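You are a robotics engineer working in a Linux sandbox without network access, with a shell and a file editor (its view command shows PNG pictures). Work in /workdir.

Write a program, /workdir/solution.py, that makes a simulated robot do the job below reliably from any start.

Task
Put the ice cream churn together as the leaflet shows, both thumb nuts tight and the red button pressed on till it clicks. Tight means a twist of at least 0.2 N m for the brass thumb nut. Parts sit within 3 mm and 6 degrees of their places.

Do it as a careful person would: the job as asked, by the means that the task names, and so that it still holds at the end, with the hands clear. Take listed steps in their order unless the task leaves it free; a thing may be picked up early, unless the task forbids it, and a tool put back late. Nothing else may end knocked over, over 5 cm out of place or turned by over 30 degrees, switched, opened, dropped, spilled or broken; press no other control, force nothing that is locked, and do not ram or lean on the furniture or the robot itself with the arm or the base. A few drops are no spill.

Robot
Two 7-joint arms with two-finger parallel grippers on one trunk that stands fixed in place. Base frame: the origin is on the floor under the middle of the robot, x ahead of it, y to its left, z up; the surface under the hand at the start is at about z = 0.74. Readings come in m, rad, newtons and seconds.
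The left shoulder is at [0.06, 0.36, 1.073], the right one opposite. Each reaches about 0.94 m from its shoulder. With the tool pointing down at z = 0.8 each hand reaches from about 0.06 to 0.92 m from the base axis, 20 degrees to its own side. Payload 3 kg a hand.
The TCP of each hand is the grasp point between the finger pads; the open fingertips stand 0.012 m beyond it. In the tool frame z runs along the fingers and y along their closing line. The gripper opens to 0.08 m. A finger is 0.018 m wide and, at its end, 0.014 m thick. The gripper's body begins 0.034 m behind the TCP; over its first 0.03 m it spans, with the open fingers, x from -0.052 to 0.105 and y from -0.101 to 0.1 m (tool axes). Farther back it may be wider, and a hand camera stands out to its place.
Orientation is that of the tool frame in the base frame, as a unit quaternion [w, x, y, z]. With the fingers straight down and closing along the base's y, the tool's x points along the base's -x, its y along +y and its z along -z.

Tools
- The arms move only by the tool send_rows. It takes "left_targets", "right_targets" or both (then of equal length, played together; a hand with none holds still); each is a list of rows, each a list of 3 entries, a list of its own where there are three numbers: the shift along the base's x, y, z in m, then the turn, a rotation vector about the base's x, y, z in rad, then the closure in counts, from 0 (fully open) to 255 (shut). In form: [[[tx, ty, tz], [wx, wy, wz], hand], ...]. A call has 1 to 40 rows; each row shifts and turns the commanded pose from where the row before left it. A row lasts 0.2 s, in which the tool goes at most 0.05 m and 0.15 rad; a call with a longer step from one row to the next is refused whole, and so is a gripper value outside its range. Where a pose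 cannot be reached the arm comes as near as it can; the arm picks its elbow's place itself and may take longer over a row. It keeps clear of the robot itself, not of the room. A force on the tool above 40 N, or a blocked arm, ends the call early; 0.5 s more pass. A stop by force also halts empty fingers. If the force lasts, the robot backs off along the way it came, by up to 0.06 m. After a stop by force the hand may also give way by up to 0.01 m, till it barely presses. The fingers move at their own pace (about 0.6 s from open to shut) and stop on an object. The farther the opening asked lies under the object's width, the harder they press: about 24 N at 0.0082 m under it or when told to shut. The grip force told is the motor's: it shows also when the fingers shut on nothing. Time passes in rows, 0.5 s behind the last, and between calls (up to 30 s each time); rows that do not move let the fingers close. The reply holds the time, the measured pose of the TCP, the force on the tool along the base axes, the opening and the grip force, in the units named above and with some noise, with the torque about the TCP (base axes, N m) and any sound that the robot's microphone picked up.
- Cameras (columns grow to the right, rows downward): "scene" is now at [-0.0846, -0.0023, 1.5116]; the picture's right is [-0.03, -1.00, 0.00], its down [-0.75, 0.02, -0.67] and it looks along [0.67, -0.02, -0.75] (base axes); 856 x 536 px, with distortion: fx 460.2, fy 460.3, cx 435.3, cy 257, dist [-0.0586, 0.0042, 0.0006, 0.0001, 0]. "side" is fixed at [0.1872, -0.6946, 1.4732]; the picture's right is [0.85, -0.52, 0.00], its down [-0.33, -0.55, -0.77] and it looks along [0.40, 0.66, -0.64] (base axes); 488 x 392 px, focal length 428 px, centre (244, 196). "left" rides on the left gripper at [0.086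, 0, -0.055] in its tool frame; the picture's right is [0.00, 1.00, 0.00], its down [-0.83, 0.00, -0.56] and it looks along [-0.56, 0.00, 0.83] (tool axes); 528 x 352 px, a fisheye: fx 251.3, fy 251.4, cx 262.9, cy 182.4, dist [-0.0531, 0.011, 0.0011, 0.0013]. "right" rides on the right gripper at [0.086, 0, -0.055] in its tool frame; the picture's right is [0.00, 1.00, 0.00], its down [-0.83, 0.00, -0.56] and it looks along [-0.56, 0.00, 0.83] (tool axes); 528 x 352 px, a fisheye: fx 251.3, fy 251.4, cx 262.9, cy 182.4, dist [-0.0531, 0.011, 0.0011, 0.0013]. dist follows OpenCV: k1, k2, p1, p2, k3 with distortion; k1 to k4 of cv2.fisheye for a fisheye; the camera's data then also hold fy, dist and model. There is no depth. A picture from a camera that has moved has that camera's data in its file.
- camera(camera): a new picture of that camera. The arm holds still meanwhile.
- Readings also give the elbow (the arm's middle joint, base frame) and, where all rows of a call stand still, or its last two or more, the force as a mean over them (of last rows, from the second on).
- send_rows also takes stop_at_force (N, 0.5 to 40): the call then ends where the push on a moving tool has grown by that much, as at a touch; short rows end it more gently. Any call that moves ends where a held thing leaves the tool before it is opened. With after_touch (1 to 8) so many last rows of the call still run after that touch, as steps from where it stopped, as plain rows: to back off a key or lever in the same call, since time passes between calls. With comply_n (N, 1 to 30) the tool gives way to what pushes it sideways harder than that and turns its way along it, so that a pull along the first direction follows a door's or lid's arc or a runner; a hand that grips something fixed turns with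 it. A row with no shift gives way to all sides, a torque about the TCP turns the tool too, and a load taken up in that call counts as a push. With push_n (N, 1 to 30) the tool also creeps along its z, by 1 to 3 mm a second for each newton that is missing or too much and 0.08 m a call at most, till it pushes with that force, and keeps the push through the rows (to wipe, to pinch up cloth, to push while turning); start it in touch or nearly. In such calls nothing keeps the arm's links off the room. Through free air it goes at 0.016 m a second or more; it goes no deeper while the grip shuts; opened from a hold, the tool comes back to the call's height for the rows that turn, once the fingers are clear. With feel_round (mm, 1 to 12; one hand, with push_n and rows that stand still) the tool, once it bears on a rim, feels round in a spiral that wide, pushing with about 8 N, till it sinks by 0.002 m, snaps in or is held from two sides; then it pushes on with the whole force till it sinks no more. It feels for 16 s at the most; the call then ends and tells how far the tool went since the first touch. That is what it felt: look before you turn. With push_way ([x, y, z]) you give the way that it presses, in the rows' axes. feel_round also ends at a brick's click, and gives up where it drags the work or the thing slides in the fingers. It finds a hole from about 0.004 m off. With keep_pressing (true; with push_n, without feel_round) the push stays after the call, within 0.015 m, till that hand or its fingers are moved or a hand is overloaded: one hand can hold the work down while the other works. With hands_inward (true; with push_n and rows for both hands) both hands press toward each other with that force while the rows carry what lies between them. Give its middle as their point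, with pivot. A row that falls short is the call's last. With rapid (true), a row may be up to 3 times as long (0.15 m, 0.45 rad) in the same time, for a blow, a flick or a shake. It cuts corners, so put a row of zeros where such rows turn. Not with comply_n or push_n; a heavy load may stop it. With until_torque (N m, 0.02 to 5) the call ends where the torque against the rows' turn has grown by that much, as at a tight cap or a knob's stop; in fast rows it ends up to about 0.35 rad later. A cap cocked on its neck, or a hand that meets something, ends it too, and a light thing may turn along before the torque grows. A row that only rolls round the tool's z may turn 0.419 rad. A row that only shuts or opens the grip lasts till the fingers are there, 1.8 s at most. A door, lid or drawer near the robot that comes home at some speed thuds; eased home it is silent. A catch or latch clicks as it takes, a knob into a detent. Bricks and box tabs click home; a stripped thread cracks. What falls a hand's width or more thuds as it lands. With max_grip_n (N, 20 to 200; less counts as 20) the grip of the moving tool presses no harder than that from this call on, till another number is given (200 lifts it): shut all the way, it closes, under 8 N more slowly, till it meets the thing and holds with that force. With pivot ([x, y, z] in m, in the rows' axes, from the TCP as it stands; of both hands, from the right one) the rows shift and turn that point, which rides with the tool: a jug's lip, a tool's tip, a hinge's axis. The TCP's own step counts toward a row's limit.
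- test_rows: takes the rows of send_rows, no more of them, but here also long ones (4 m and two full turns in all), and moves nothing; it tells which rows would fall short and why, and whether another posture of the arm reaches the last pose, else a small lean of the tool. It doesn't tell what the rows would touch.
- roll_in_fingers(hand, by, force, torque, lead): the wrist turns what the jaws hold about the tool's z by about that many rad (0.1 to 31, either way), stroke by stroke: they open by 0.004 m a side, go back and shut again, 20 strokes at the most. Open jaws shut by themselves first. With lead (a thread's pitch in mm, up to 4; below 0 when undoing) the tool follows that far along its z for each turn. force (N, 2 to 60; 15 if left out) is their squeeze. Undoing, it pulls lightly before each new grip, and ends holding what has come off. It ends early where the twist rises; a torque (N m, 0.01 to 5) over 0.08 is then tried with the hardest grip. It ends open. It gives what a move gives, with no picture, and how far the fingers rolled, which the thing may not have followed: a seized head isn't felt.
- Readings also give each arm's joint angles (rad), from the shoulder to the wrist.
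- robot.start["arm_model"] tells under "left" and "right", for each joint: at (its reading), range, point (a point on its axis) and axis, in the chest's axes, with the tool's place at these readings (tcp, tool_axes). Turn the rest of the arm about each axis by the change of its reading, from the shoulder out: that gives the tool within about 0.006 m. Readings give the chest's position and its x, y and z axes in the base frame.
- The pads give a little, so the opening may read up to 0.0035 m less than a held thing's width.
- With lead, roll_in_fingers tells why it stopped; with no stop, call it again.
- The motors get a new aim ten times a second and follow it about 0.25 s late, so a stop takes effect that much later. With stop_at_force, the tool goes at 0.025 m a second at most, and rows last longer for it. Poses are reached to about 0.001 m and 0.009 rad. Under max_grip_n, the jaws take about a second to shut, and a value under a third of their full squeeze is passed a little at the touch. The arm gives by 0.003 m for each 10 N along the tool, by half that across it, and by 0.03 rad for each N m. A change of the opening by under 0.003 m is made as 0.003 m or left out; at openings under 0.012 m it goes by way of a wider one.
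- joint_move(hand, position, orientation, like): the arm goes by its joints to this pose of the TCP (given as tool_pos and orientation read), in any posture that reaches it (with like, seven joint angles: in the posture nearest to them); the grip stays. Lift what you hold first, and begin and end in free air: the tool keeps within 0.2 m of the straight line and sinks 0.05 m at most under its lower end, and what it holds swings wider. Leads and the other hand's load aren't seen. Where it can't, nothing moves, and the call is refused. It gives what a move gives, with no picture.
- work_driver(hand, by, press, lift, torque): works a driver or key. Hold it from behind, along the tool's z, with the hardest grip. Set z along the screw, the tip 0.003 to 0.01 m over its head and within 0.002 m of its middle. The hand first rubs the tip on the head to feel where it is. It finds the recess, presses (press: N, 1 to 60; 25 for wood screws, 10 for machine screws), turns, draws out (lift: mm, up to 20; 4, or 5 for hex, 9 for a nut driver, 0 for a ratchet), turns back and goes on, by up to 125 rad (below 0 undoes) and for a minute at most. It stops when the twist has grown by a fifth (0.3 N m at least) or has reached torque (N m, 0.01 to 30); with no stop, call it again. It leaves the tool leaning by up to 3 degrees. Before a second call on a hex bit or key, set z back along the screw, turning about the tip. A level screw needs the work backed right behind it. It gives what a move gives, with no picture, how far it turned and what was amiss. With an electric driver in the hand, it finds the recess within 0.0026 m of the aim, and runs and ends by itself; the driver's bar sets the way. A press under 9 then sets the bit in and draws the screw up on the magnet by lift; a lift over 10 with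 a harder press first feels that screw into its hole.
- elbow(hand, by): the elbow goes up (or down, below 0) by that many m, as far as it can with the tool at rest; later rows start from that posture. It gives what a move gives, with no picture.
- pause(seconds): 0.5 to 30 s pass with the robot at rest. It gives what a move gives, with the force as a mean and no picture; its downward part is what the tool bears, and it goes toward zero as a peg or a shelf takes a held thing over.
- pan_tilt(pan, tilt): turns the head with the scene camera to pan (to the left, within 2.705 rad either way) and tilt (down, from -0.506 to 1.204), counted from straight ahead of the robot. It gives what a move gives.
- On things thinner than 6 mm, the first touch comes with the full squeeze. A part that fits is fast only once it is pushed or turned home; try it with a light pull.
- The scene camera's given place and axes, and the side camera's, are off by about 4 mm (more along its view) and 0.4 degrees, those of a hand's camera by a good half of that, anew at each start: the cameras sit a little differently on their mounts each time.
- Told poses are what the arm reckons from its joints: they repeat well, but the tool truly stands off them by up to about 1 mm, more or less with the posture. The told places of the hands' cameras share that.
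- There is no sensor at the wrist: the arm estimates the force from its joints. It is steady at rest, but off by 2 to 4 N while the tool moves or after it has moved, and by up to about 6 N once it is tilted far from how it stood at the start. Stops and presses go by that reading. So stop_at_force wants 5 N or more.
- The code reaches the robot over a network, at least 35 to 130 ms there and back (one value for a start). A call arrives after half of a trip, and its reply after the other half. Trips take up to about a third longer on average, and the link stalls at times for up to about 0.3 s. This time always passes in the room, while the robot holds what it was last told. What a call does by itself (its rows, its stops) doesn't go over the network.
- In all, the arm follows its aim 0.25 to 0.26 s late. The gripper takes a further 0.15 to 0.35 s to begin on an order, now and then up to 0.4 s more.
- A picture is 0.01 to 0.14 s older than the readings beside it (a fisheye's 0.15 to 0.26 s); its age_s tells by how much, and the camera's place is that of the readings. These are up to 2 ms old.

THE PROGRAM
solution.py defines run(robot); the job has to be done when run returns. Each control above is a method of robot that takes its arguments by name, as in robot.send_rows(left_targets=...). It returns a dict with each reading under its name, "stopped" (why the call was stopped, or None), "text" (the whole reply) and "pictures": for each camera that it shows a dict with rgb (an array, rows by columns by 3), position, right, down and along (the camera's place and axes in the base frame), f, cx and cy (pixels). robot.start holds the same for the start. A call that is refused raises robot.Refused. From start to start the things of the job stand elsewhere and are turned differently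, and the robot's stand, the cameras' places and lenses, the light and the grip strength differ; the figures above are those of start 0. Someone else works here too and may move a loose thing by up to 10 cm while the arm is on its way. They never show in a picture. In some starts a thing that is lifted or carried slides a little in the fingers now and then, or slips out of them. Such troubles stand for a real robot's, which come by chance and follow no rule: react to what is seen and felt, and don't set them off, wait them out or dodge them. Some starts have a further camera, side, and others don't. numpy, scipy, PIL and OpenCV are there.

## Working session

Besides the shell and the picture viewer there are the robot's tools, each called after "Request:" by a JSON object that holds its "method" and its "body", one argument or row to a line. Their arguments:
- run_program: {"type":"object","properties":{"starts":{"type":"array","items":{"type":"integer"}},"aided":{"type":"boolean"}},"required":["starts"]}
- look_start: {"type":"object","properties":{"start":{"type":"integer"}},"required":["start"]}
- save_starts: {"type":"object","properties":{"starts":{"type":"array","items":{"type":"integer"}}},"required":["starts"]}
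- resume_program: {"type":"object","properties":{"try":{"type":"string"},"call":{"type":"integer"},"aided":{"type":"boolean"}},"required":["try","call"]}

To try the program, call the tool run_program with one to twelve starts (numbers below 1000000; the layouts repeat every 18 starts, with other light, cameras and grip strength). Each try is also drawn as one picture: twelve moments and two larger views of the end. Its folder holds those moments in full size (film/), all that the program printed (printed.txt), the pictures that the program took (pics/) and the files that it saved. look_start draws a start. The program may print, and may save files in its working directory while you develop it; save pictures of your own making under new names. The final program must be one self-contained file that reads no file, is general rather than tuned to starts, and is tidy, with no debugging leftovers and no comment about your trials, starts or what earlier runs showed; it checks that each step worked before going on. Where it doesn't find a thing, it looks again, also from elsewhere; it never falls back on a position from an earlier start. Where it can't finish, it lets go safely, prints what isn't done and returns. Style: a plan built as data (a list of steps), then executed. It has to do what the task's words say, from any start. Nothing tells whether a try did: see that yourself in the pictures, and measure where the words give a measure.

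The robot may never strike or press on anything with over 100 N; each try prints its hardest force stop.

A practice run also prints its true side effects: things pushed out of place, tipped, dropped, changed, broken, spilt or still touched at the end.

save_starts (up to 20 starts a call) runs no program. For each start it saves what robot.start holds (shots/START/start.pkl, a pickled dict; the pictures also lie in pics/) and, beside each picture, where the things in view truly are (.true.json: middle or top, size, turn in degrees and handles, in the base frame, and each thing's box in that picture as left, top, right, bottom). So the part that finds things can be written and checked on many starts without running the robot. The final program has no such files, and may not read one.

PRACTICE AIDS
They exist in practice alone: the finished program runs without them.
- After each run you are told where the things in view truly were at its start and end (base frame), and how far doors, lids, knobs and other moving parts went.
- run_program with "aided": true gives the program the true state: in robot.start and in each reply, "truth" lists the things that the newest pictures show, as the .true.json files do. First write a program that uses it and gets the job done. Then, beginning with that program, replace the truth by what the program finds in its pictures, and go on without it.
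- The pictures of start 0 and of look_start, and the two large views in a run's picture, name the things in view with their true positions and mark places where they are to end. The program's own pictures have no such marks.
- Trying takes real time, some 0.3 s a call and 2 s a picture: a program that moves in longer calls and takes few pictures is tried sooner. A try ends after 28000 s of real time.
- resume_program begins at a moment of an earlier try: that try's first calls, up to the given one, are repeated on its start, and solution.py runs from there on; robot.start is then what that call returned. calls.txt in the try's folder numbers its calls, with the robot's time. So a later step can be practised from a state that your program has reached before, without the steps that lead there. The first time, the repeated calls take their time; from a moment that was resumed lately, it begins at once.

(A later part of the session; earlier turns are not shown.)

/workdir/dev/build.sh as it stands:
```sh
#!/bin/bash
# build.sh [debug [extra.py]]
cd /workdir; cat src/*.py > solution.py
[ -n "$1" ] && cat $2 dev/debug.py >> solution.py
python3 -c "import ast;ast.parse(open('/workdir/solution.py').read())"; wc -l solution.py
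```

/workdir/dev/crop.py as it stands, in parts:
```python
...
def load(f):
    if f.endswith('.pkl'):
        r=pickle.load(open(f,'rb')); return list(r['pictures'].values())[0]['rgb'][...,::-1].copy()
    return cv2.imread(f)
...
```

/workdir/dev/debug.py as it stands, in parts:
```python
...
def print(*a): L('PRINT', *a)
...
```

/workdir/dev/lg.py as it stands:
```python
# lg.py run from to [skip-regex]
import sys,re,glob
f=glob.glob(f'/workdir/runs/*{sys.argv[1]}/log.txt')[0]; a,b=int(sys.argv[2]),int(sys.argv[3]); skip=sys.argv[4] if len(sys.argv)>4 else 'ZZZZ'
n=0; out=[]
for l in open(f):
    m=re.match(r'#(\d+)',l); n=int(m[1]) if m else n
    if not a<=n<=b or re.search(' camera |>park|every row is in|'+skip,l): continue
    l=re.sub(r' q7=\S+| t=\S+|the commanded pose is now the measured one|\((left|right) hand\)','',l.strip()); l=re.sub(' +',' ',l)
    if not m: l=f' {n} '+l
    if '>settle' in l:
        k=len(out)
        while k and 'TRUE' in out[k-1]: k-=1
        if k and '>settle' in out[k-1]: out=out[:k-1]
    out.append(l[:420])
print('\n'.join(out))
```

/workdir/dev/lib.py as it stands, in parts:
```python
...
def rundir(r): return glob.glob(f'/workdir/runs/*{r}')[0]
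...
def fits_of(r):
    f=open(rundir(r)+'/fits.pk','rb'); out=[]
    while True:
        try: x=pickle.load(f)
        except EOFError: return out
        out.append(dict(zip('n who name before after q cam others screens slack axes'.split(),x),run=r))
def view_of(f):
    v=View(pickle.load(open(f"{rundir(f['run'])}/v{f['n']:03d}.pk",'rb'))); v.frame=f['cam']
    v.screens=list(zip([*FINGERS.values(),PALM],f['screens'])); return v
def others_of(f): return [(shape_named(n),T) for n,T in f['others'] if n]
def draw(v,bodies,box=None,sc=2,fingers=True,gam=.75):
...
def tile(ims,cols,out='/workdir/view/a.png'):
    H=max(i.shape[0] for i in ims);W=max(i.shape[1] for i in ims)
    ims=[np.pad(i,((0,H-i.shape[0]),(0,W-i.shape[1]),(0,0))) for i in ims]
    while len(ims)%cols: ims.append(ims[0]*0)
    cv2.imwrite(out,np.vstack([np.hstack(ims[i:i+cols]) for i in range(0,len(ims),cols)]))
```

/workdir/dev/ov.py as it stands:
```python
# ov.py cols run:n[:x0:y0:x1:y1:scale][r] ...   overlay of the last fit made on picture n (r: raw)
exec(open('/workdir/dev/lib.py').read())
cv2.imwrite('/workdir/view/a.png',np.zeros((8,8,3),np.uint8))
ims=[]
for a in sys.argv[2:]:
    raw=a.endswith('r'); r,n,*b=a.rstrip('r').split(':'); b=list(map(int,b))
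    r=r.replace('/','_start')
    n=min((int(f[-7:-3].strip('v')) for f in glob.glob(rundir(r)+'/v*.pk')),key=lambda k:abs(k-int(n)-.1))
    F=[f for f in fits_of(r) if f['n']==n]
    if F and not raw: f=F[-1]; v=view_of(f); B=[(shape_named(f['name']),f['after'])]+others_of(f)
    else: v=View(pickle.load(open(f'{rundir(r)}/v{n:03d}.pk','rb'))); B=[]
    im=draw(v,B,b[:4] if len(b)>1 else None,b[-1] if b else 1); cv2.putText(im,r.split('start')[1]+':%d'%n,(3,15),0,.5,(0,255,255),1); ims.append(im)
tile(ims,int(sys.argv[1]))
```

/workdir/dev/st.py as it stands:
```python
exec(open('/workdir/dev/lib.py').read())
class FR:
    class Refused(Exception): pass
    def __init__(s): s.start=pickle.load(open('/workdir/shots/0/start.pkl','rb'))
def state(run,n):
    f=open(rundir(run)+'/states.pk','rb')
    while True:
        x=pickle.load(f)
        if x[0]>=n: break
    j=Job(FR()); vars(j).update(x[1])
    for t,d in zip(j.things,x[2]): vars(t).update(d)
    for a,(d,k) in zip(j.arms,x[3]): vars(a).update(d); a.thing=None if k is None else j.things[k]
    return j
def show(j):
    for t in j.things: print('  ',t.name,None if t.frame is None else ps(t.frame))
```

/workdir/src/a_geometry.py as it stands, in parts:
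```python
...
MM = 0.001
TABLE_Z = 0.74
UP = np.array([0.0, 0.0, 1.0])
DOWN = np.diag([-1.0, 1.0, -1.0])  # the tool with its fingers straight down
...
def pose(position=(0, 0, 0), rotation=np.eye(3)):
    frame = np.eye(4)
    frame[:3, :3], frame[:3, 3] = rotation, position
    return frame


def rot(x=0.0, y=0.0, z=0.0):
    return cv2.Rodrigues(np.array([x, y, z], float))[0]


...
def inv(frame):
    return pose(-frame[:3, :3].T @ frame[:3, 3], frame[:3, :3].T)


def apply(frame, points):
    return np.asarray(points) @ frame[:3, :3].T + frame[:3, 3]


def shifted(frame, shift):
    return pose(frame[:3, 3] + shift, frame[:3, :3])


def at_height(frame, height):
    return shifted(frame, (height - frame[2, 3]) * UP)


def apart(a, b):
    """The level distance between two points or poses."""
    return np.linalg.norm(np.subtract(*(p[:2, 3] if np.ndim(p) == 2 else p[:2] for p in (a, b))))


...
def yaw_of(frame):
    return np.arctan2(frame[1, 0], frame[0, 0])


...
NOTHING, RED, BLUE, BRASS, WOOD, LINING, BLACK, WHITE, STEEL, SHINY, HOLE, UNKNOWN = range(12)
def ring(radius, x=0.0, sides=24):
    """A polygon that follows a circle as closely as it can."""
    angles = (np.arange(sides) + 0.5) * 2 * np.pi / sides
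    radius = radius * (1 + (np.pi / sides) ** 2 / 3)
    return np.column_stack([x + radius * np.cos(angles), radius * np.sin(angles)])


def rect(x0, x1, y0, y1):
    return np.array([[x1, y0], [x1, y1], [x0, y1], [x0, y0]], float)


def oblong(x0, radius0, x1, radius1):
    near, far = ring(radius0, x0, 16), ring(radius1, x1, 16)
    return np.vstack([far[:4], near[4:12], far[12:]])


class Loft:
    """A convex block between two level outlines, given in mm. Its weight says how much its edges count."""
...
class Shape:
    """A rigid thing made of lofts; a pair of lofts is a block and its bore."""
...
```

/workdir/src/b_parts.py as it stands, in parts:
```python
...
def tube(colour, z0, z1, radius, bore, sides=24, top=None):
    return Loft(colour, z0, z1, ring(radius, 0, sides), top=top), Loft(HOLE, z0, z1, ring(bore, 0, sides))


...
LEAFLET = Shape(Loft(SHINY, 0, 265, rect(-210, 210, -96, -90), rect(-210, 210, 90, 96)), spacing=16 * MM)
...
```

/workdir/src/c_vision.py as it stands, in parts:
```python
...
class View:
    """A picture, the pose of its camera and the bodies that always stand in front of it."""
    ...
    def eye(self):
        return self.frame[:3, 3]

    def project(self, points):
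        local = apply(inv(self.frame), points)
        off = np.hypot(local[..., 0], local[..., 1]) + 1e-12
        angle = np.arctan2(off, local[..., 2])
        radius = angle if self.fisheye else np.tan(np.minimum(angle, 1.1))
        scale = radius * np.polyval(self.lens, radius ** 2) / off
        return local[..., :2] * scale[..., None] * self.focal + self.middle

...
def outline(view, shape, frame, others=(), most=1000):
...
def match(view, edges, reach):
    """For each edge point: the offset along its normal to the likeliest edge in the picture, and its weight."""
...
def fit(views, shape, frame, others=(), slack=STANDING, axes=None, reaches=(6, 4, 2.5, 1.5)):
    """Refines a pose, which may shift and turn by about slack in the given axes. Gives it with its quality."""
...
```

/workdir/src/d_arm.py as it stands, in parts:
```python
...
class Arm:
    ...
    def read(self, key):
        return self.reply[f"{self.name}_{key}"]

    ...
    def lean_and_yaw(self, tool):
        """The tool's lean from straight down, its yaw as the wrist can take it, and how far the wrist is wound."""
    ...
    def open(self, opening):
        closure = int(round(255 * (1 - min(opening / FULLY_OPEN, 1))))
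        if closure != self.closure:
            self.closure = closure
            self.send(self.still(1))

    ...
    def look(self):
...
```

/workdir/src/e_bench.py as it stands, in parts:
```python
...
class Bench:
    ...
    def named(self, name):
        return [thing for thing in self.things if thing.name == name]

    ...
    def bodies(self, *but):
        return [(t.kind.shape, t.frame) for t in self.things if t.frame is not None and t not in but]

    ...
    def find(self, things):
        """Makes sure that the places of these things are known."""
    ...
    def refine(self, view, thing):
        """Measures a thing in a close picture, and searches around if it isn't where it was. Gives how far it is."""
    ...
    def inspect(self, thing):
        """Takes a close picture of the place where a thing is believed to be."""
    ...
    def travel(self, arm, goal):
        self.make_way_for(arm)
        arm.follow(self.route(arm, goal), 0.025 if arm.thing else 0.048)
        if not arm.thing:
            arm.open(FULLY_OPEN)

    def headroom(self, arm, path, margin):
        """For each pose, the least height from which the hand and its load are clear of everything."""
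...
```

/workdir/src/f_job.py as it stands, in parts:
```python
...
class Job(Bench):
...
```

View /workdir/view/a.png

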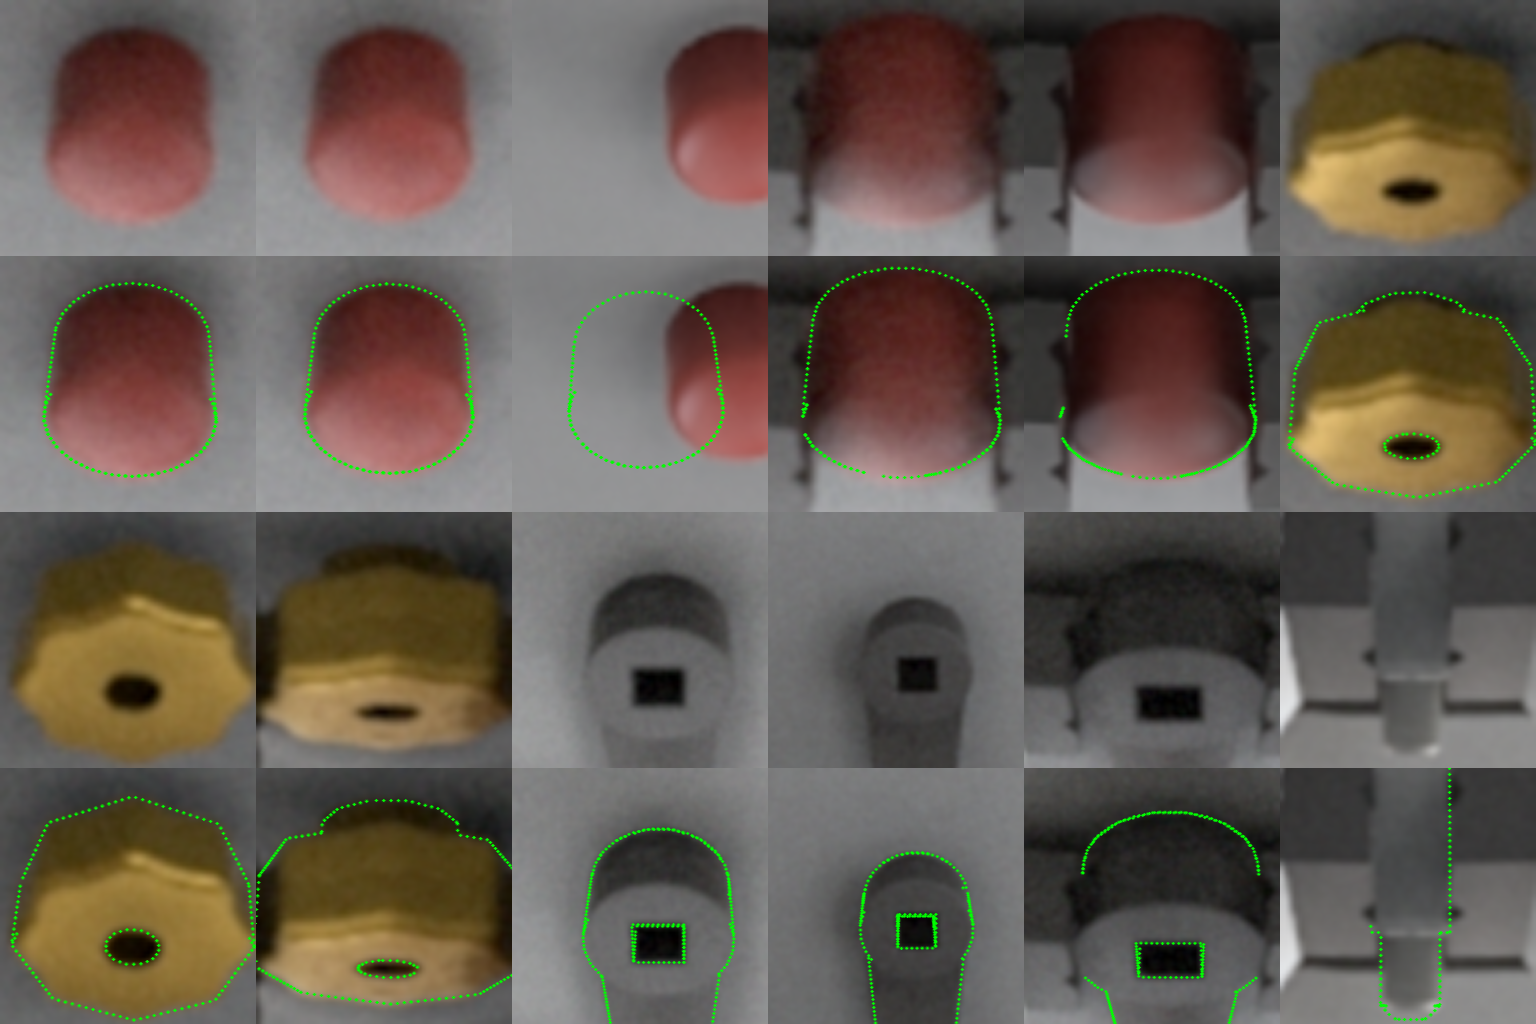

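```bash
cd /workdir; cat > dev/x_views.py <<'E'

def run(robot):
    job = Job(robot)
    job.find([thing for thing in job.things if thing.kind.holds])
    job.things[1].frame = None
    out = []
    for name in ('button', 'nut', 'crank', 'paddle', 'bridge', 'lid'):
        thing = min(job.named(name), key=lambda t: t.frame[0, 3])
        try:
            job.refine(job.inspect(thing), thing)
            arm = job.arms[int(thing.frame[1, 3] < 0)]
            for wound in (-2.36, -0.79, 0.79, 2.36):
                tool = pose(thing.frame[:3, 3] + (0, 0, (thing.kind.holds[0][2] + 30) * MM), DOWN)
                tool = pose(tool[:3, 3], rot(z=wound - arm.lean_and_yaw(tool)[2]) @ DOWN)
                tool = at_height(tool, job.headroom(arm, [tool], 0.012)[0])
                job.travel(arm, tool)
                v = arm.look()
                fit([v], thing.kind.shape, thing.frame, job.bodies(thing))
        except Mishap as m:
            print(name, m)
E
dev/build.sh debug dev/x_views.py
```

```text
1396 solution.py
```

Request:
{"method": "run_program", "body": {
  "starts": [0,2,17],
  "aided": true
}}

```text
start 0: the program ran to its end; ended at 176 s after 68 calls; force stops 0; side effects: none; picture: runs/016_start0/film.png
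truly, at the start (base frame, m): wooden churn pail middle [0.604, -0.009, 0.815], turned -93.0 degrees; churn can middle [0.448, 0.176, 0.784], turned -94.0 degrees; churn paddle middle [0.594, 0.167, 0.821], turned 4.0 degrees; blue can lid middle [0.662, 0.321, 0.754], turned 48.0 degrees; red churn bridge middle [0.555, -0.365, 0.753], turned 122.0 degrees; churn crank middle [0.419, -0.337, 0.762], turned 84.0 degrees; brass thumb nut middle [0.749, -0.109, 0.748], turned 43.0 degrees; brass thumb nut middle [0.602, -0.207, 0.748], turned -104.0 degrees; red crank button middle [0.469, 0.01, 0.748], turned -49.0 degrees; churn leaflet middle [0.901, 0.127, 0.873], turned -86.0 degrees
truly, at the end (base frame, m): wooden churn pail middle [0.604, -0.009, 0.815], turned -93.0 degrees; churn can middle [0.448, 0.176, 0.784], turned -94.0 degrees; churn paddle middle [0.594, 0.167, 0.821], turned 4.0 degrees; blue can lid middle [0.662, 0.321, 0.754], turned 48.0 degrees; red churn bridge middle [0.555, -0.365, 0.753], turned 122.0 degrees; churn crank middle [0.419, -0.337, 0.762], turned 84.0 degrees; brass thumb nut middle [0.749, -0.109, 0.748], turned 43.0 degrees; brass thumb nut middle [0.584, -0.29, 0.748], turned -105.0 degrees; red crank button middle [0.469, 0.01, 0.748], turned -49.0 degrees; churn leaflet middle [0.901, 0.127, 0.873], turned -86.0 degrees; rock salt carton middle [0.97, 0.46, 0.83], turned -99.0 degrees

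start 2: the program ran to its end; ended at 194 s after 72 calls; force stops 0; side effects: none; picture: runs/016_start2/film.png
truly, at the start (base frame, m): wooden churn pail middle [0.566, 0.086, 0.815], turned -94.0 degrees; churn can middle [0.464, 0.297, 0.784], turned -48.0 degrees; churn paddle middle [0.667, 0.284, 0.821], turned -123.0 degrees; blue can lid middle [0.497, 0.525, 0.754], turned -145.0 degrees; red churn bridge middle [0.653, -0.288, 0.753], turned -18.0 degrees; churn crank middle [0.466, -0.355, 0.762], turned 54.0 degrees; brass thumb nut middle [0.674, -0.132, 0.748], turned -59.0 degrees; brass thumb nut middle [0.39, 0.148, 0.748], turned -142.0 degrees; red crank button middle [0.458, -0.126, 0.748], turned 89.0 degrees; churn leaflet middle [0.854, 0.147, 0.873], turned -93.0 degrees
truly, at the end (base frame, m): wooden churn pail middle [0.566, 0.086, 0.815], turned -94.0 degrees; churn can middle [0.464, 0.297, 0.784], turned -48.0 degrees; churn paddle middle [0.667, 0.284, 0.821], turned -123.0 degrees; blue can lid middle [0.497, 0.525, 0.754], turned -145.0 degrees; red churn bridge middle [0.653, -0.288, 0.753], turned -18.0 degrees; churn crank middle [0.466, -0.355, 0.762], turned 54.0 degrees; brass thumb nut middle [0.674, -0.132, 0.748], turned -59.0 degrees; brass thumb nut middle [0.39, 0.148, 0.748], turned -142.0 degrees; red crank button middle [0.458, -0.126, 0.748], turned 89.0 degrees; mint pot middle [0.535, 0.94, 0.753], turned -69.0 degrees; rock salt carton middle [0.92, 0.56, 0.83], turned -99.0 degrees

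start 17: the program ran to its end; ended at 175 s after 70 calls; force stops 0; side effects: none; picture: runs/016_start17/film.png
truly, at the start (base frame, m): wooden churn pail middle [0.524, 0.123, 0.815], turned 0.0 degrees; churn can middle [0.425, 0.304, 0.784], turned 62.0 degrees; churn paddle middle [0.628, 0.313, 0.821], turned 46.0 degrees; blue can lid middle [0.47, 0.461, 0.754], turned 56.0 degrees; red churn bridge middle [0.565, -0.261, 0.753], turned 76.0 degrees; churn crank middle [0.415, -0.117, 0.762], turned -9.0 degrees; brass thumb nut middle [0.68, 0.091, 0.748], turned 153.0 degrees; brass thumb nut middle [0.385, -0.182, 0.748], turned -76.0 degrees; red crank button middle [0.488, -0.094, 0.748], turned -131.0 degrees
truly, at the end (base frame, m): wooden churn pail middle [0.524, 0.123, 0.815], turned 0.0 degrees; churn can middle [0.425, 0.304, 0.784], turned 62.0 degrees; churn paddle middle [0.628, 0.313, 0.821], turned 46.0 degrees; blue can lid middle [0.47, 0.461, 0.754], turned 56.0 degrees; red churn bridge middle [0.565, -0.261, 0.753], turned 76.0 degrees; churn crank middle [0.415, -0.117, 0.762], turned -9.0 degrees; brass thumb nut middle [0.68, 0.091, 0.748], turned 153.0 degrees; brass thumb nut middle [0.385, -0.182, 0.748], turned -76.0 degrees; red crank button middle [0.488, -0.094, 0.748], turned -131.0 degrees; toffee pot middle [0.435, 0.89, 0.753], turned -104.0 degrees; mint pot middle [0.535, 0.89, 0.753], turned -69.0 degrees
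```

```bash
cd /workdir; cat > dev/m_par.py <<'E'
exec(open('/workdir/dev/lib.py').read())
def bary(shape,P):
    d=shape.ends-shape.starts; t=np.clip(np.einsum('nek,ek->ne',P[:,None]-shape.starts,d)/(np.sum(d*d,1)+1e-15),0,1)
    e=np.linalg.norm(shape.starts+t[...,None]*d-P[:,None],axis=2).argmin(1); return e,t[np.arange(len(e)),e]
def parfit(name,make,p0,groups,zs=.4):
    K=list(p0); p=np.array([p0[k] for k in K],float); p00=p.copy(); nP=len(p)
    G=[pose((*np.median([f['after'][:2,3] for f in g],0),TABLE_Z),rot(z=yaw_of(g[0]['after']))) for g in groups]
    V=[(i,view_of(f),others_of(f)) for i,g in enumerate(groups) for f in g]
    x=np.zeros(4*len(G)+3*len(V)); prior=np.r_[[1/2**2]*nP,[1/25,1/25,1/zs**2,1/25]*len(G),[1/.2**2]*3*len(V)]
    def fr(x,i,k): a=x[4*i:4*i+4]; return pose(G[i][:3,3]+(a[:3]+x[4*len(G)+3*k:][:3])*MM,rot(z=np.radians(a[3]))@G[i][:3,:3])
    for reach in (4,3,2,2,1.5,1.5):
        S=make(**dict(zip(K,p))); SS=[make(**dict(zip(K,p+.01*e))) for e in np.eye(nP)]; J=[];O=[];W=[]
        for k,(i,v,oth) in enumerate(V):
            T=fr(x,i,k); e=outline(v,S,T,oth); o,w=match(v,e,reach); idx,t=bary(S,e.points)
            j=np.zeros((len(o),nP+len(x)))
            for n,s in enumerate(SS): j[:,n]=np.sum((v.project(apply(T,s.starts[idx]+t[:,None]*(s.ends-s.starts)[idx]))-e.pixels)*e.normals,1)/.01
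            for n in [*range(4*i,4*i+4),*range(4*len(G)+3*k,4*len(G)+3*k+3)]: j[:,nP+n]=np.sum((v.project(apply(fr(x+.01*np.eye(len(x))[n],i,k),e.points))-e.pixels)*e.normals,1)/.01
            J.append(j);O.append(o);W.append(w)
        J=np.vstack(J);O=np.concatenate(O);W=np.concatenate(W); st=np.zeros(J.shape[1])
        for sp in np.geomspace(reach,max(reach/4,.4),6):
            A=J.T*W/(1+((O-J@st)/sp)**2); H=A@J+np.diag(prior); st=np.linalg.solve(H,A@O-prior*np.r_[p-p00,x])
        p+=st[:nP]; x+=st[nP:]
    sd=np.sqrt(np.diag(np.linalg.inv(H)))
    print(name,'q%.2f'%np.mean((W>.15)&(abs(O-J@st)<1)),' '.join(f'{k}={a:.2f}({s:.2f})' for k,a,s in zip(K,p,sd)))
    print('   ',[(G[i][:3,3]*1e3+x[4*i:4*i+3]-(0,0,740)).round(1).tolist() for i in range(len(G))],'view sd',x[4*len(G):].reshape(-1,3).std(0))
def groups(name,runs=('016_start0','016_start2','016_start17')):
    return [g for g in ([f for f in fits_of(r) if f['name']==name and f['who']=='run'] for r in runs) if len(g)>2]
if __name__=='__main__':
    parfit('button',lambda r0,r1,h1,r2,h2:Shape(Loft(RED,0,h1,ring(r0),ring(r1)),Loft(RED,h1,h2,ring(r1),ring(r2))),dict(r0=9.6,r1=9.8,h1=13.3,r2=6.5,h2=15.4),groups('button'))
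    oc=lambda r:r*np.c_[np.cos(np.arange(8)*np.pi/4),np.sin(np.arange(8)*np.pi/4)]
    parfit('nut',lambda rh,h1,rl,h2,rb:Shape(tube(BRASS,0,h1,rh,rb,12),(Loft(BRASS,h1,h2,oc(rl)),Loft(HOLE,h1,h2,ring(rb,0,12)))),dict(rh=7,h1=5.5,rl=13.3,h2=15.4,rb=2.9),groups('nut'))
    def crank(r,h,s,t,re,L,k0,k1,z1,k2,z2):
        sq=rect(-s,s,-s,s); return Shape((Loft(BLACK,0,h,ring(r)),Loft(HOLE,0,h,sq)),(Loft(BLACK,0,t,oblong(0,r-.1,L,re)),Loft(HOLE,0,t,sq)),Loft(WOOD,t,z1,ring(k0,L,16),ring(k1,L,16)),Loft(WOOD,z1,z2,ring(k1,L,16),ring(k2,L,16)))
    parfit('crank',crank,dict(r=12.6,h=15.8,s=4.3,t=6.3,re=8.7,L=60,k0=6.3,k1=10,z1=30,k2=9.5,z2=42),groups('crank'))
    def paddle(r,z1,s,z2,rp,z3,rt,z4,w,b0,b1,b2,wi,t):
        so=[Loft(WHITE,0,z1,ring(r,0,12),weight=2),Loft(WHITE,z1,z2,rect(-s,s,-s,s),weight=3),Loft(WHITE,z2,z3,ring(rp,0,12),weight=3),Loft(WHITE,z3,z4,ring(rp,0,12),ring(rt,0,12),weight=3)]
        for a,b,c,d in ((0,b0,-w,w),(b1,b2,-w,w),(b0,b1,wi,w),(b0,b1,-w,-wi),(30.5,37.5,-22,22)): so+=[Loft(WHITE,a,b,rect(c,d,-t,t)),Loft(WHITE,a,b,rect(-t,t,c,d))]
        return Shape(*so)
    parfit('paddle',paddle,dict(r=6.1,z1=133,s=4,z2=153.5,rp=3.1,z3=161.5,rt=1.8,z4=163,w=38.4,b0=8,b1=60.5,b2=68,wi=31.4,t=2),groups('paddle'))
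    parfit('lid',lambda r0,z0,r1,z1,r2,z2,rb:Shape(tube(BLUE,0,z0,r0,rb,32),tube(BLUE,z0,z1,r1,rb,32),tube(BLUE,z1,z2,r2,rb)),dict(r0=39.5,z0=6.5,r1=44.8,z1=10.6,r2=13.7,z2=27.6,rb=6.5),groups('lid'))
    def bridge(t,w,L,rh,rd,r0,r1,h,rb):
        arms=[(Loft(RED,0,t,oblong(a,w,b,w)),Loft(HOLE,0,t,ring(rh,c,12))) for a,b,c in ((20,L,L),(-L,-20,-L))]
        return Shape(*arms,tube(RED,0,t,rd,rb),(Loft(RED,t,h,ring(r0),ring(r1)),Loft(HOLE,t,h,ring(rb))))
    parfit('bridge',bridge,dict(t=7.9,w=12,L=94,rh=3.2,rd=27.5,r0=22.3,r1=20.2,h=25.6,rb=6.7),groups('bridge'))
E
python3 dev/m_par.py; python3 dev/sm.py 016
```

```text
button q0.97 r0=9.78(0.05) r1=9.78(0.03) h1=13.09(0.12) r2=6.50(2.00) h2=15.40(2.00)
    [[469.3, 9.5, -0.9], [458.6, -126.4, -1.4], [488.6, -94.2, -1.0]] view sd [0.12 0.16 0.1 ]
nut q0.75 rh=7.00(2.00) h1=4.95(0.29) rl=13.49(0.04) h2=14.38(0.27) rb=3.13(0.06)
    [[602.6, -207.7, -0.0], [391.2, 146.7, 0.3], [385.6, -182.2, -0.3]] view sd [0.03 0.1  0.07]
crank q0.92 r=12.94(0.03) h=15.45(0.07) s=4.58(0.03) t=6.64(0.09) re=8.85(0.04) L=60.19(0.06) k0=6.50(0.05) k1=10.33(0.03) z1=29.18(0.16) k2=9.47(0.04) z2=41.92(0.09)
    [[417.0, -365.0, -0.5], [450.1, -378.7, -1.0], [387.3, -112.7, -0.8]] view sd [0.19 0.16 0.14]
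paddle q0.84 r=6.08(0.03) z1=132.15(0.35) s=3.98(0.02) z2=153.12(0.19) rp=3.05(0.04) z3=161.00(0.24) rt=3.01(0.06) z4=161.62(0.17) w=38.47(0.06) b0=8.19(0.35) b1=61.34(0.24) b2=68.53(0.21) wi=31.29(0.08) t=1.97(0.04)
    [[595.1, 166.3, 0.1], [668.2, 283.0, 0.1], [629.0, 313.1, 0.5]] view sd [0.15 0.16 0.05]
lid q0.93 r0=39.50(2.00) z0=6.23(0.26) r1=44.98(0.04) z1=10.31(0.24) r2=13.70(2.00) z2=27.46(0.24) rb=6.74(0.04)
    [[662.9, 320.6, -0.1], [497.5, 524.3, -0.1], [470.7, 460.8, 0.1]] view sd [0.12 0.13 0.12]
bridge q0.94 t=7.44(0.09) w=12.21(0.03) L=94.59(0.07) rh=3.64(0.06) rd=28.01(0.03) r0=27.47(0.12) r1=19.76(0.06) h=25.25(0.08) rb=7.07(0.04)
    [[554.9, -365.1, -0.6], [653.8, -288.1, -0.9], [565.4, -260.8, -0.5]] view sd [0.15 0.13 0.11]
0: cpu15
2: cpu14
17: cpu14
```

```bash
cd /workdir; cat > /tmp/a.py <<'E'
src=open('/workdir/dev/m_par.py').read()
a,b=src.split("if __name__=='__main__':")
exec(a)
_v=view_of
def view_of(f):
    v=_v(f); v.frame=shifted(v.frame,.8*MM*UP); return v
import textwrap; exec(textwrap.dedent(b).replace("'))\n","'),.15)\n"))
G=[]
for d in sorted(glob.glob('/workdir/runs/015_*')):
    r=d.split('/')[-1]; F=[f for f in fits_of(r) if f['name']=='pail' and f['who']=='measure' and f['n']<110 and f['q']>.6]
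    F=[f for f in F if apart(f['after'],F[0]['after'])<1.5*MM][::2]
    if len(F)>3: G.append(F)
def pail(r0,r1,h,ri,e0,e1,ex,ey,sx,sr,s1,s2,st):
    E=[]
    for s in (1,-1): E+=[Loft(RED,e0,e1,rect(*sorted((s*79,s*ex)),-ey,ey),weight=3),Loft(STEEL,e1,s1,ring(sr,s*sx,12),weight=3),Loft(STEEL,s1,s2,ring(sr,s*sx,12),ring(st,s*sx,12),weight=2)]
    return Shape((Loft(WOOD,0,h,ring(r0,0,40),ring(r1,0,40)),Loft(LINING,12,h,ring(62.5,0,40),ring(ri,0,40))),*E)
parfit('pail',pail,dict(r0=70.3,r1=81.9,h=125.2,ri=73,e0=115,e1=124.8,ex=106,ey=12.7,sx=94,sr=3,s1=148,s2=150,st=1.5),G,.3)
E
python3 /tmp/a.py
```

```text
button q0.96 r0=9.82(0.05) r1=9.78(0.03) h1=12.98(0.10) r2=6.50(2.00) h2=15.40(2.00)
    [[469.3, 9.5, -0.1], [458.6, -126.4, -0.3], [488.6, -94.2, -0.1]] view sd [0.11 0.18 0.11]
nut q0.75 rh=7.00(2.00) h1=5.68(0.18) rl=13.49(0.04) h2=15.12(0.16) rb=3.13(0.06)
    [[602.6, -207.7, -0.0], [391.2, 146.7, 0.1], [385.6, -182.2, -0.1]] view sd [0.06 0.11 0.1 ]
crank q0.92 r=12.93(0.03) h=15.49(0.07) s=4.59(0.03) t=6.67(0.09) re=8.84(0.04) L=60.20(0.05) k0=6.50(0.05) k1=10.34(0.03) z1=29.19(0.15) k2=9.48(0.04) z2=41.96(0.08)
    [[417.0, -365.0, 0.1], [450.1, -378.7, -0.2], [387.3, -112.7, -0.1]] view sd [0.19 0.16 0.16]
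paddle q0.84 r=6.08(0.03) z1=133.01(0.34) s=3.99(0.02) z2=153.96(0.15) rp=3.04(0.04) z3=161.74(0.23) rt=3.03(0.06) z4=162.48(0.13) w=38.55(0.06) b0=9.39(0.36) b1=61.83(0.23) b2=69.60(0.20) wi=31.28(0.08) t=1.84(0.04)
    [[595.1, 166.3, 0.0], [668.2, 283.0, 0.0], [628.9, 313.1, 0.2]] view sd [0.16 0.17 0.07]
lid q0.93 r0=39.50(2.00) z0=6.99(0.15) r1=44.98(0.04) z1=11.09(0.13) r2=13.70(2.00) z2=28.25(0.12) rb=6.74(0.04)
    [[662.9, 320.6, -0.0], [497.5, 524.3, -0.0], [470.7, 460.8, 0.1]] view sd [0.11 0.13 0.12]
bridge q0.94 t=7.53(0.08) w=12.19(0.03) L=94.65(0.07) rh=3.63(0.06) rd=28.01(0.03) r0=27.59(0.11) r1=19.76(0.06) h=25.34(0.07) rb=7.07(0.04)
    [[554.9, -365.1, 0.0], [653.8, -288.1, -0.2], [565.4, -260.8, 0.1]] view sd [0.15 0.13 0.12]
pail q0.81 r0=69.48(0.17) r1=81.06(0.05) h=127.33(0.16) ri=72.40(0.05) e0=115.46(0.21) e1=127.81(0.16) ex=104.37(0.07) ey=12.06(0.03) sx=93.27(0.06) sr=2.84(0.01) s1=146.89(0.26) s2=151.57(0.19) st=1.93(0.05)
    [[544.4, 104.0, -0.1], [525.0, 123.6, 0.6], [566.1, 86.0, -0.4], [766.6, 235.2, -0.1], [588.6, 36.7, 0.1]] view sd [0.26 0.2  0.18]
```

```bash
cd /workdir; python3 dev/lg.py 015_start0 43 48 'fit ' | cut -c1-250; python3 dev/lg.py 015_start16 92 98 'fit ' | cut -c1-250; grep -l "left the tool" runs/*/log.txt | tr '\n' ' '; python3 - <<'E'
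import json,glob,numpy as np
for s in range(18):
    T={}
    for f in glob.glob(f'/workdir/shots/{s}/pics/*.true.json'):
        d=json.load(open(f)); d=d if isinstance(d,list) else d.get('things',d)
        for x in d: T[x['name']]=x
    l=T.get('churn leaflet'); p=T['wooden churn pail']; c=T.get('rock salt carton')
    print(s,p['centre'][:2],l and (l['centre'][:2],l['yaw'],l.get('size')),c and c['centre'][:2])
E
```

```text
#44 do>line_up {left: 2} (603.5,-7.1,251.5) F[-0.8,1.2,1.1] Tz0.15 o=7.8 g=23.5
 44 TRUE paddle (603,-8) z 105..268 yaw -3.0 tilt 0
#47 do>line_up>settle {left: 4} (604.8,-6.9,247.8) F[0.8,0.5,-0.1] Tz-0.03 o=7.8 g=24.3
 47 TRUE paddle (605,-8) z 101..265 yaw -3.0 tilt 1
#48 do>insert>lower {left: 40,stop_at_force: 7.0} (605.1,-7.4,190.7) F[2.2,2.7,-0.5] Tz0.07 o=0.0 g=17.3 stopped in row 40 : the held thing left the tool; 
 48 TRUE paddle (606,-9) z 16..179 yaw -4.0 tilt 0
 48 PRINT paddle: the paddle slipped out of the fingers
#92 fetch>take>open {left: 1} (801.8,408.9,24.8) F[0.0,0.2,-2.1] Tz0.13 o=27.1 g=22.4
 92 TRUE lid (803,407) z 0..28 yaw -102.0 tilt 0
#93 do>fetch>take {left: 1} (801.8,408.9,24.8) F[0.1,0.2,-2.0] Tz0.14 o=27.1 g=22.5
#95 do>line_up>travel {left: 30} (779.5,318.6,137.7) F[2.2,-0.7,-0.7] Tz0.04 o=0.0 g=16.0 stopped in row 12 : the held thing left the tool; 
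 95 TRUE lid (784,332) z 0..28 yaw -96.0 tilt 0
 95 PRINT lid: the lid slipped out of the fingers
#96 recover>inspect>travel {left: 6} (778.9,319.0,249.5) F[0.1,-0.7,-1.9] Tz-0.08 o=0.0 g=16.2
#97 inspect>travel>open {left: 1} (778.9,319.0,249.4) F[-0.5,-1.7,-1.0] Tz-0.08 o=80.1 g=0.1
runs/009_start14/log.txt runs/009_start3/log.txt runs/015_start0/log.txt runs/015_start16/log.txt 0 [0.604, -0.009] ([0.901, 0.127], -86.0, [0.42, 0.193, 0.265]) None
1 [0.545, 0.104] ([0.935, 0.2], -92.0, [0.42, 0.193, 0.265]) None
2 [0.566, 0.086] ([0.854, 0.147], -93.0, [0.42, 0.193, 0.265]) None
3 [0.69, 0.1] None None
4 [0.767, 0.235] None None
5 [0.73, -0.133] None None
6 [0.665, 0.132] None None
7 [0.589, 0.035] None None
8 [0.71, 0.098] ([0.944, 0.088], -88.0, [0.42, 0.193, 0.265]) None
9 [0.617, 0.068] ([0.884, 0.151], -80.0, [0.42, 0.193, 0.265]) None
10 [0.661, 0.165] None None
11 [0.526, 0.059] None None
12 [0.771, -0.002] None None
13 [0.781, -0.039] None None
14 [0.677, 0.108] ([0.94, 0.152], -98.0, [0.42, 0.193, 0.265]) None
15 [0.675, 0.081] None None
16 [0.74, 0.15] None None
17 [0.524, 0.123] None None
```

```bash
cd /workdir; python3 - <<'E'
import glob,re,numpy as np,pickle
np.set_printoptions(precision=1,suppress=True,linewidth=200)
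for h in ('left','right'):
    P=[];A=[]
    for f in glob.glob('runs/015_*/log.txt'):
        for l in open(f):
            m=re.search(r'\{%s: .*q7=(\S+)'%h,l)
            if m: (P if '>park' in l else A).append(list(map(float,m[1].split(','))))
    print(h,'park',np.min(P,0),np.median(P,0),np.max(P,0)); print('   all',np.min(A,0),np.max(A,0))
print(np.array(pickle.load(open('shots/0/start.pkl','rb'))['arm_model']['left']['range']).T)
E
```

```text
left park [-0.3 -1.1 -2.5  2.1 -0.8  1.3 -0.8] [ 0.2 -0.5 -0.8  2.2 -0.3  1.4 -0.3] [ 1.5  0.5 -0.4  2.2  0.3  1.7  0.2]
   all [-0.4 -1.6 -2.1  0.9 -1.8  0.1 -3.1] [2.9 1.2 0.5 2.9 1.  1.5 1.3]
right park [-0.5 -0.7 -0.9  2.2 -0.6  1.3 -0.4] [-0.3 -0.4 -0.5  2.2 -0.2  1.3 -0.4] [ 0.4 -0.4 -0.3  2.2 -0.1  1.5 -0. ]
   all [-0.2 -0.6 -0.5  0.9 -0.6  0.3 -2.8] [1.  1.2 0.7 2.7 0.4 1.3 1.4]
[[-2.9 -1.7 -2.9  0.1 -2.9 -0.6 -3.6]
 [ 2.9  1.7  2.9  3.   2.9  3.1  2.1]]
```

```bash
cd /workdir; cat > /tmp/a.py <<'E'
exec(open('/workdir/dev/lib.py').read())
T={0:(.901,.127,-86),3:(1.012,.164,-97),5:(.989,-.113,-92),13:(1.071,-.113,-92),1:(.935,.2,-92),17:(.861,.145,-84)}
ims=[]
for s,(x,y,a) in T.items():
    f=sorted(glob.glob(rundir(f'015_start{s}')+'/v*.pk'))[0]; v=View(pickle.load(open(f,'rb')))
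    F=pose((x,y,TABLE_Z),rot(z=np.radians(a))); c=v.project(F[:3,3]+(0,0,.13)).astype(int)
    ims.append(draw(v,[(LEAFLET,F)],(c[0]-125,c[1]-85,c[0]+125,c[1]+85),2))
tile(ims,3)
E
python3 /tmp/a.py
```

```text
(no output)
```

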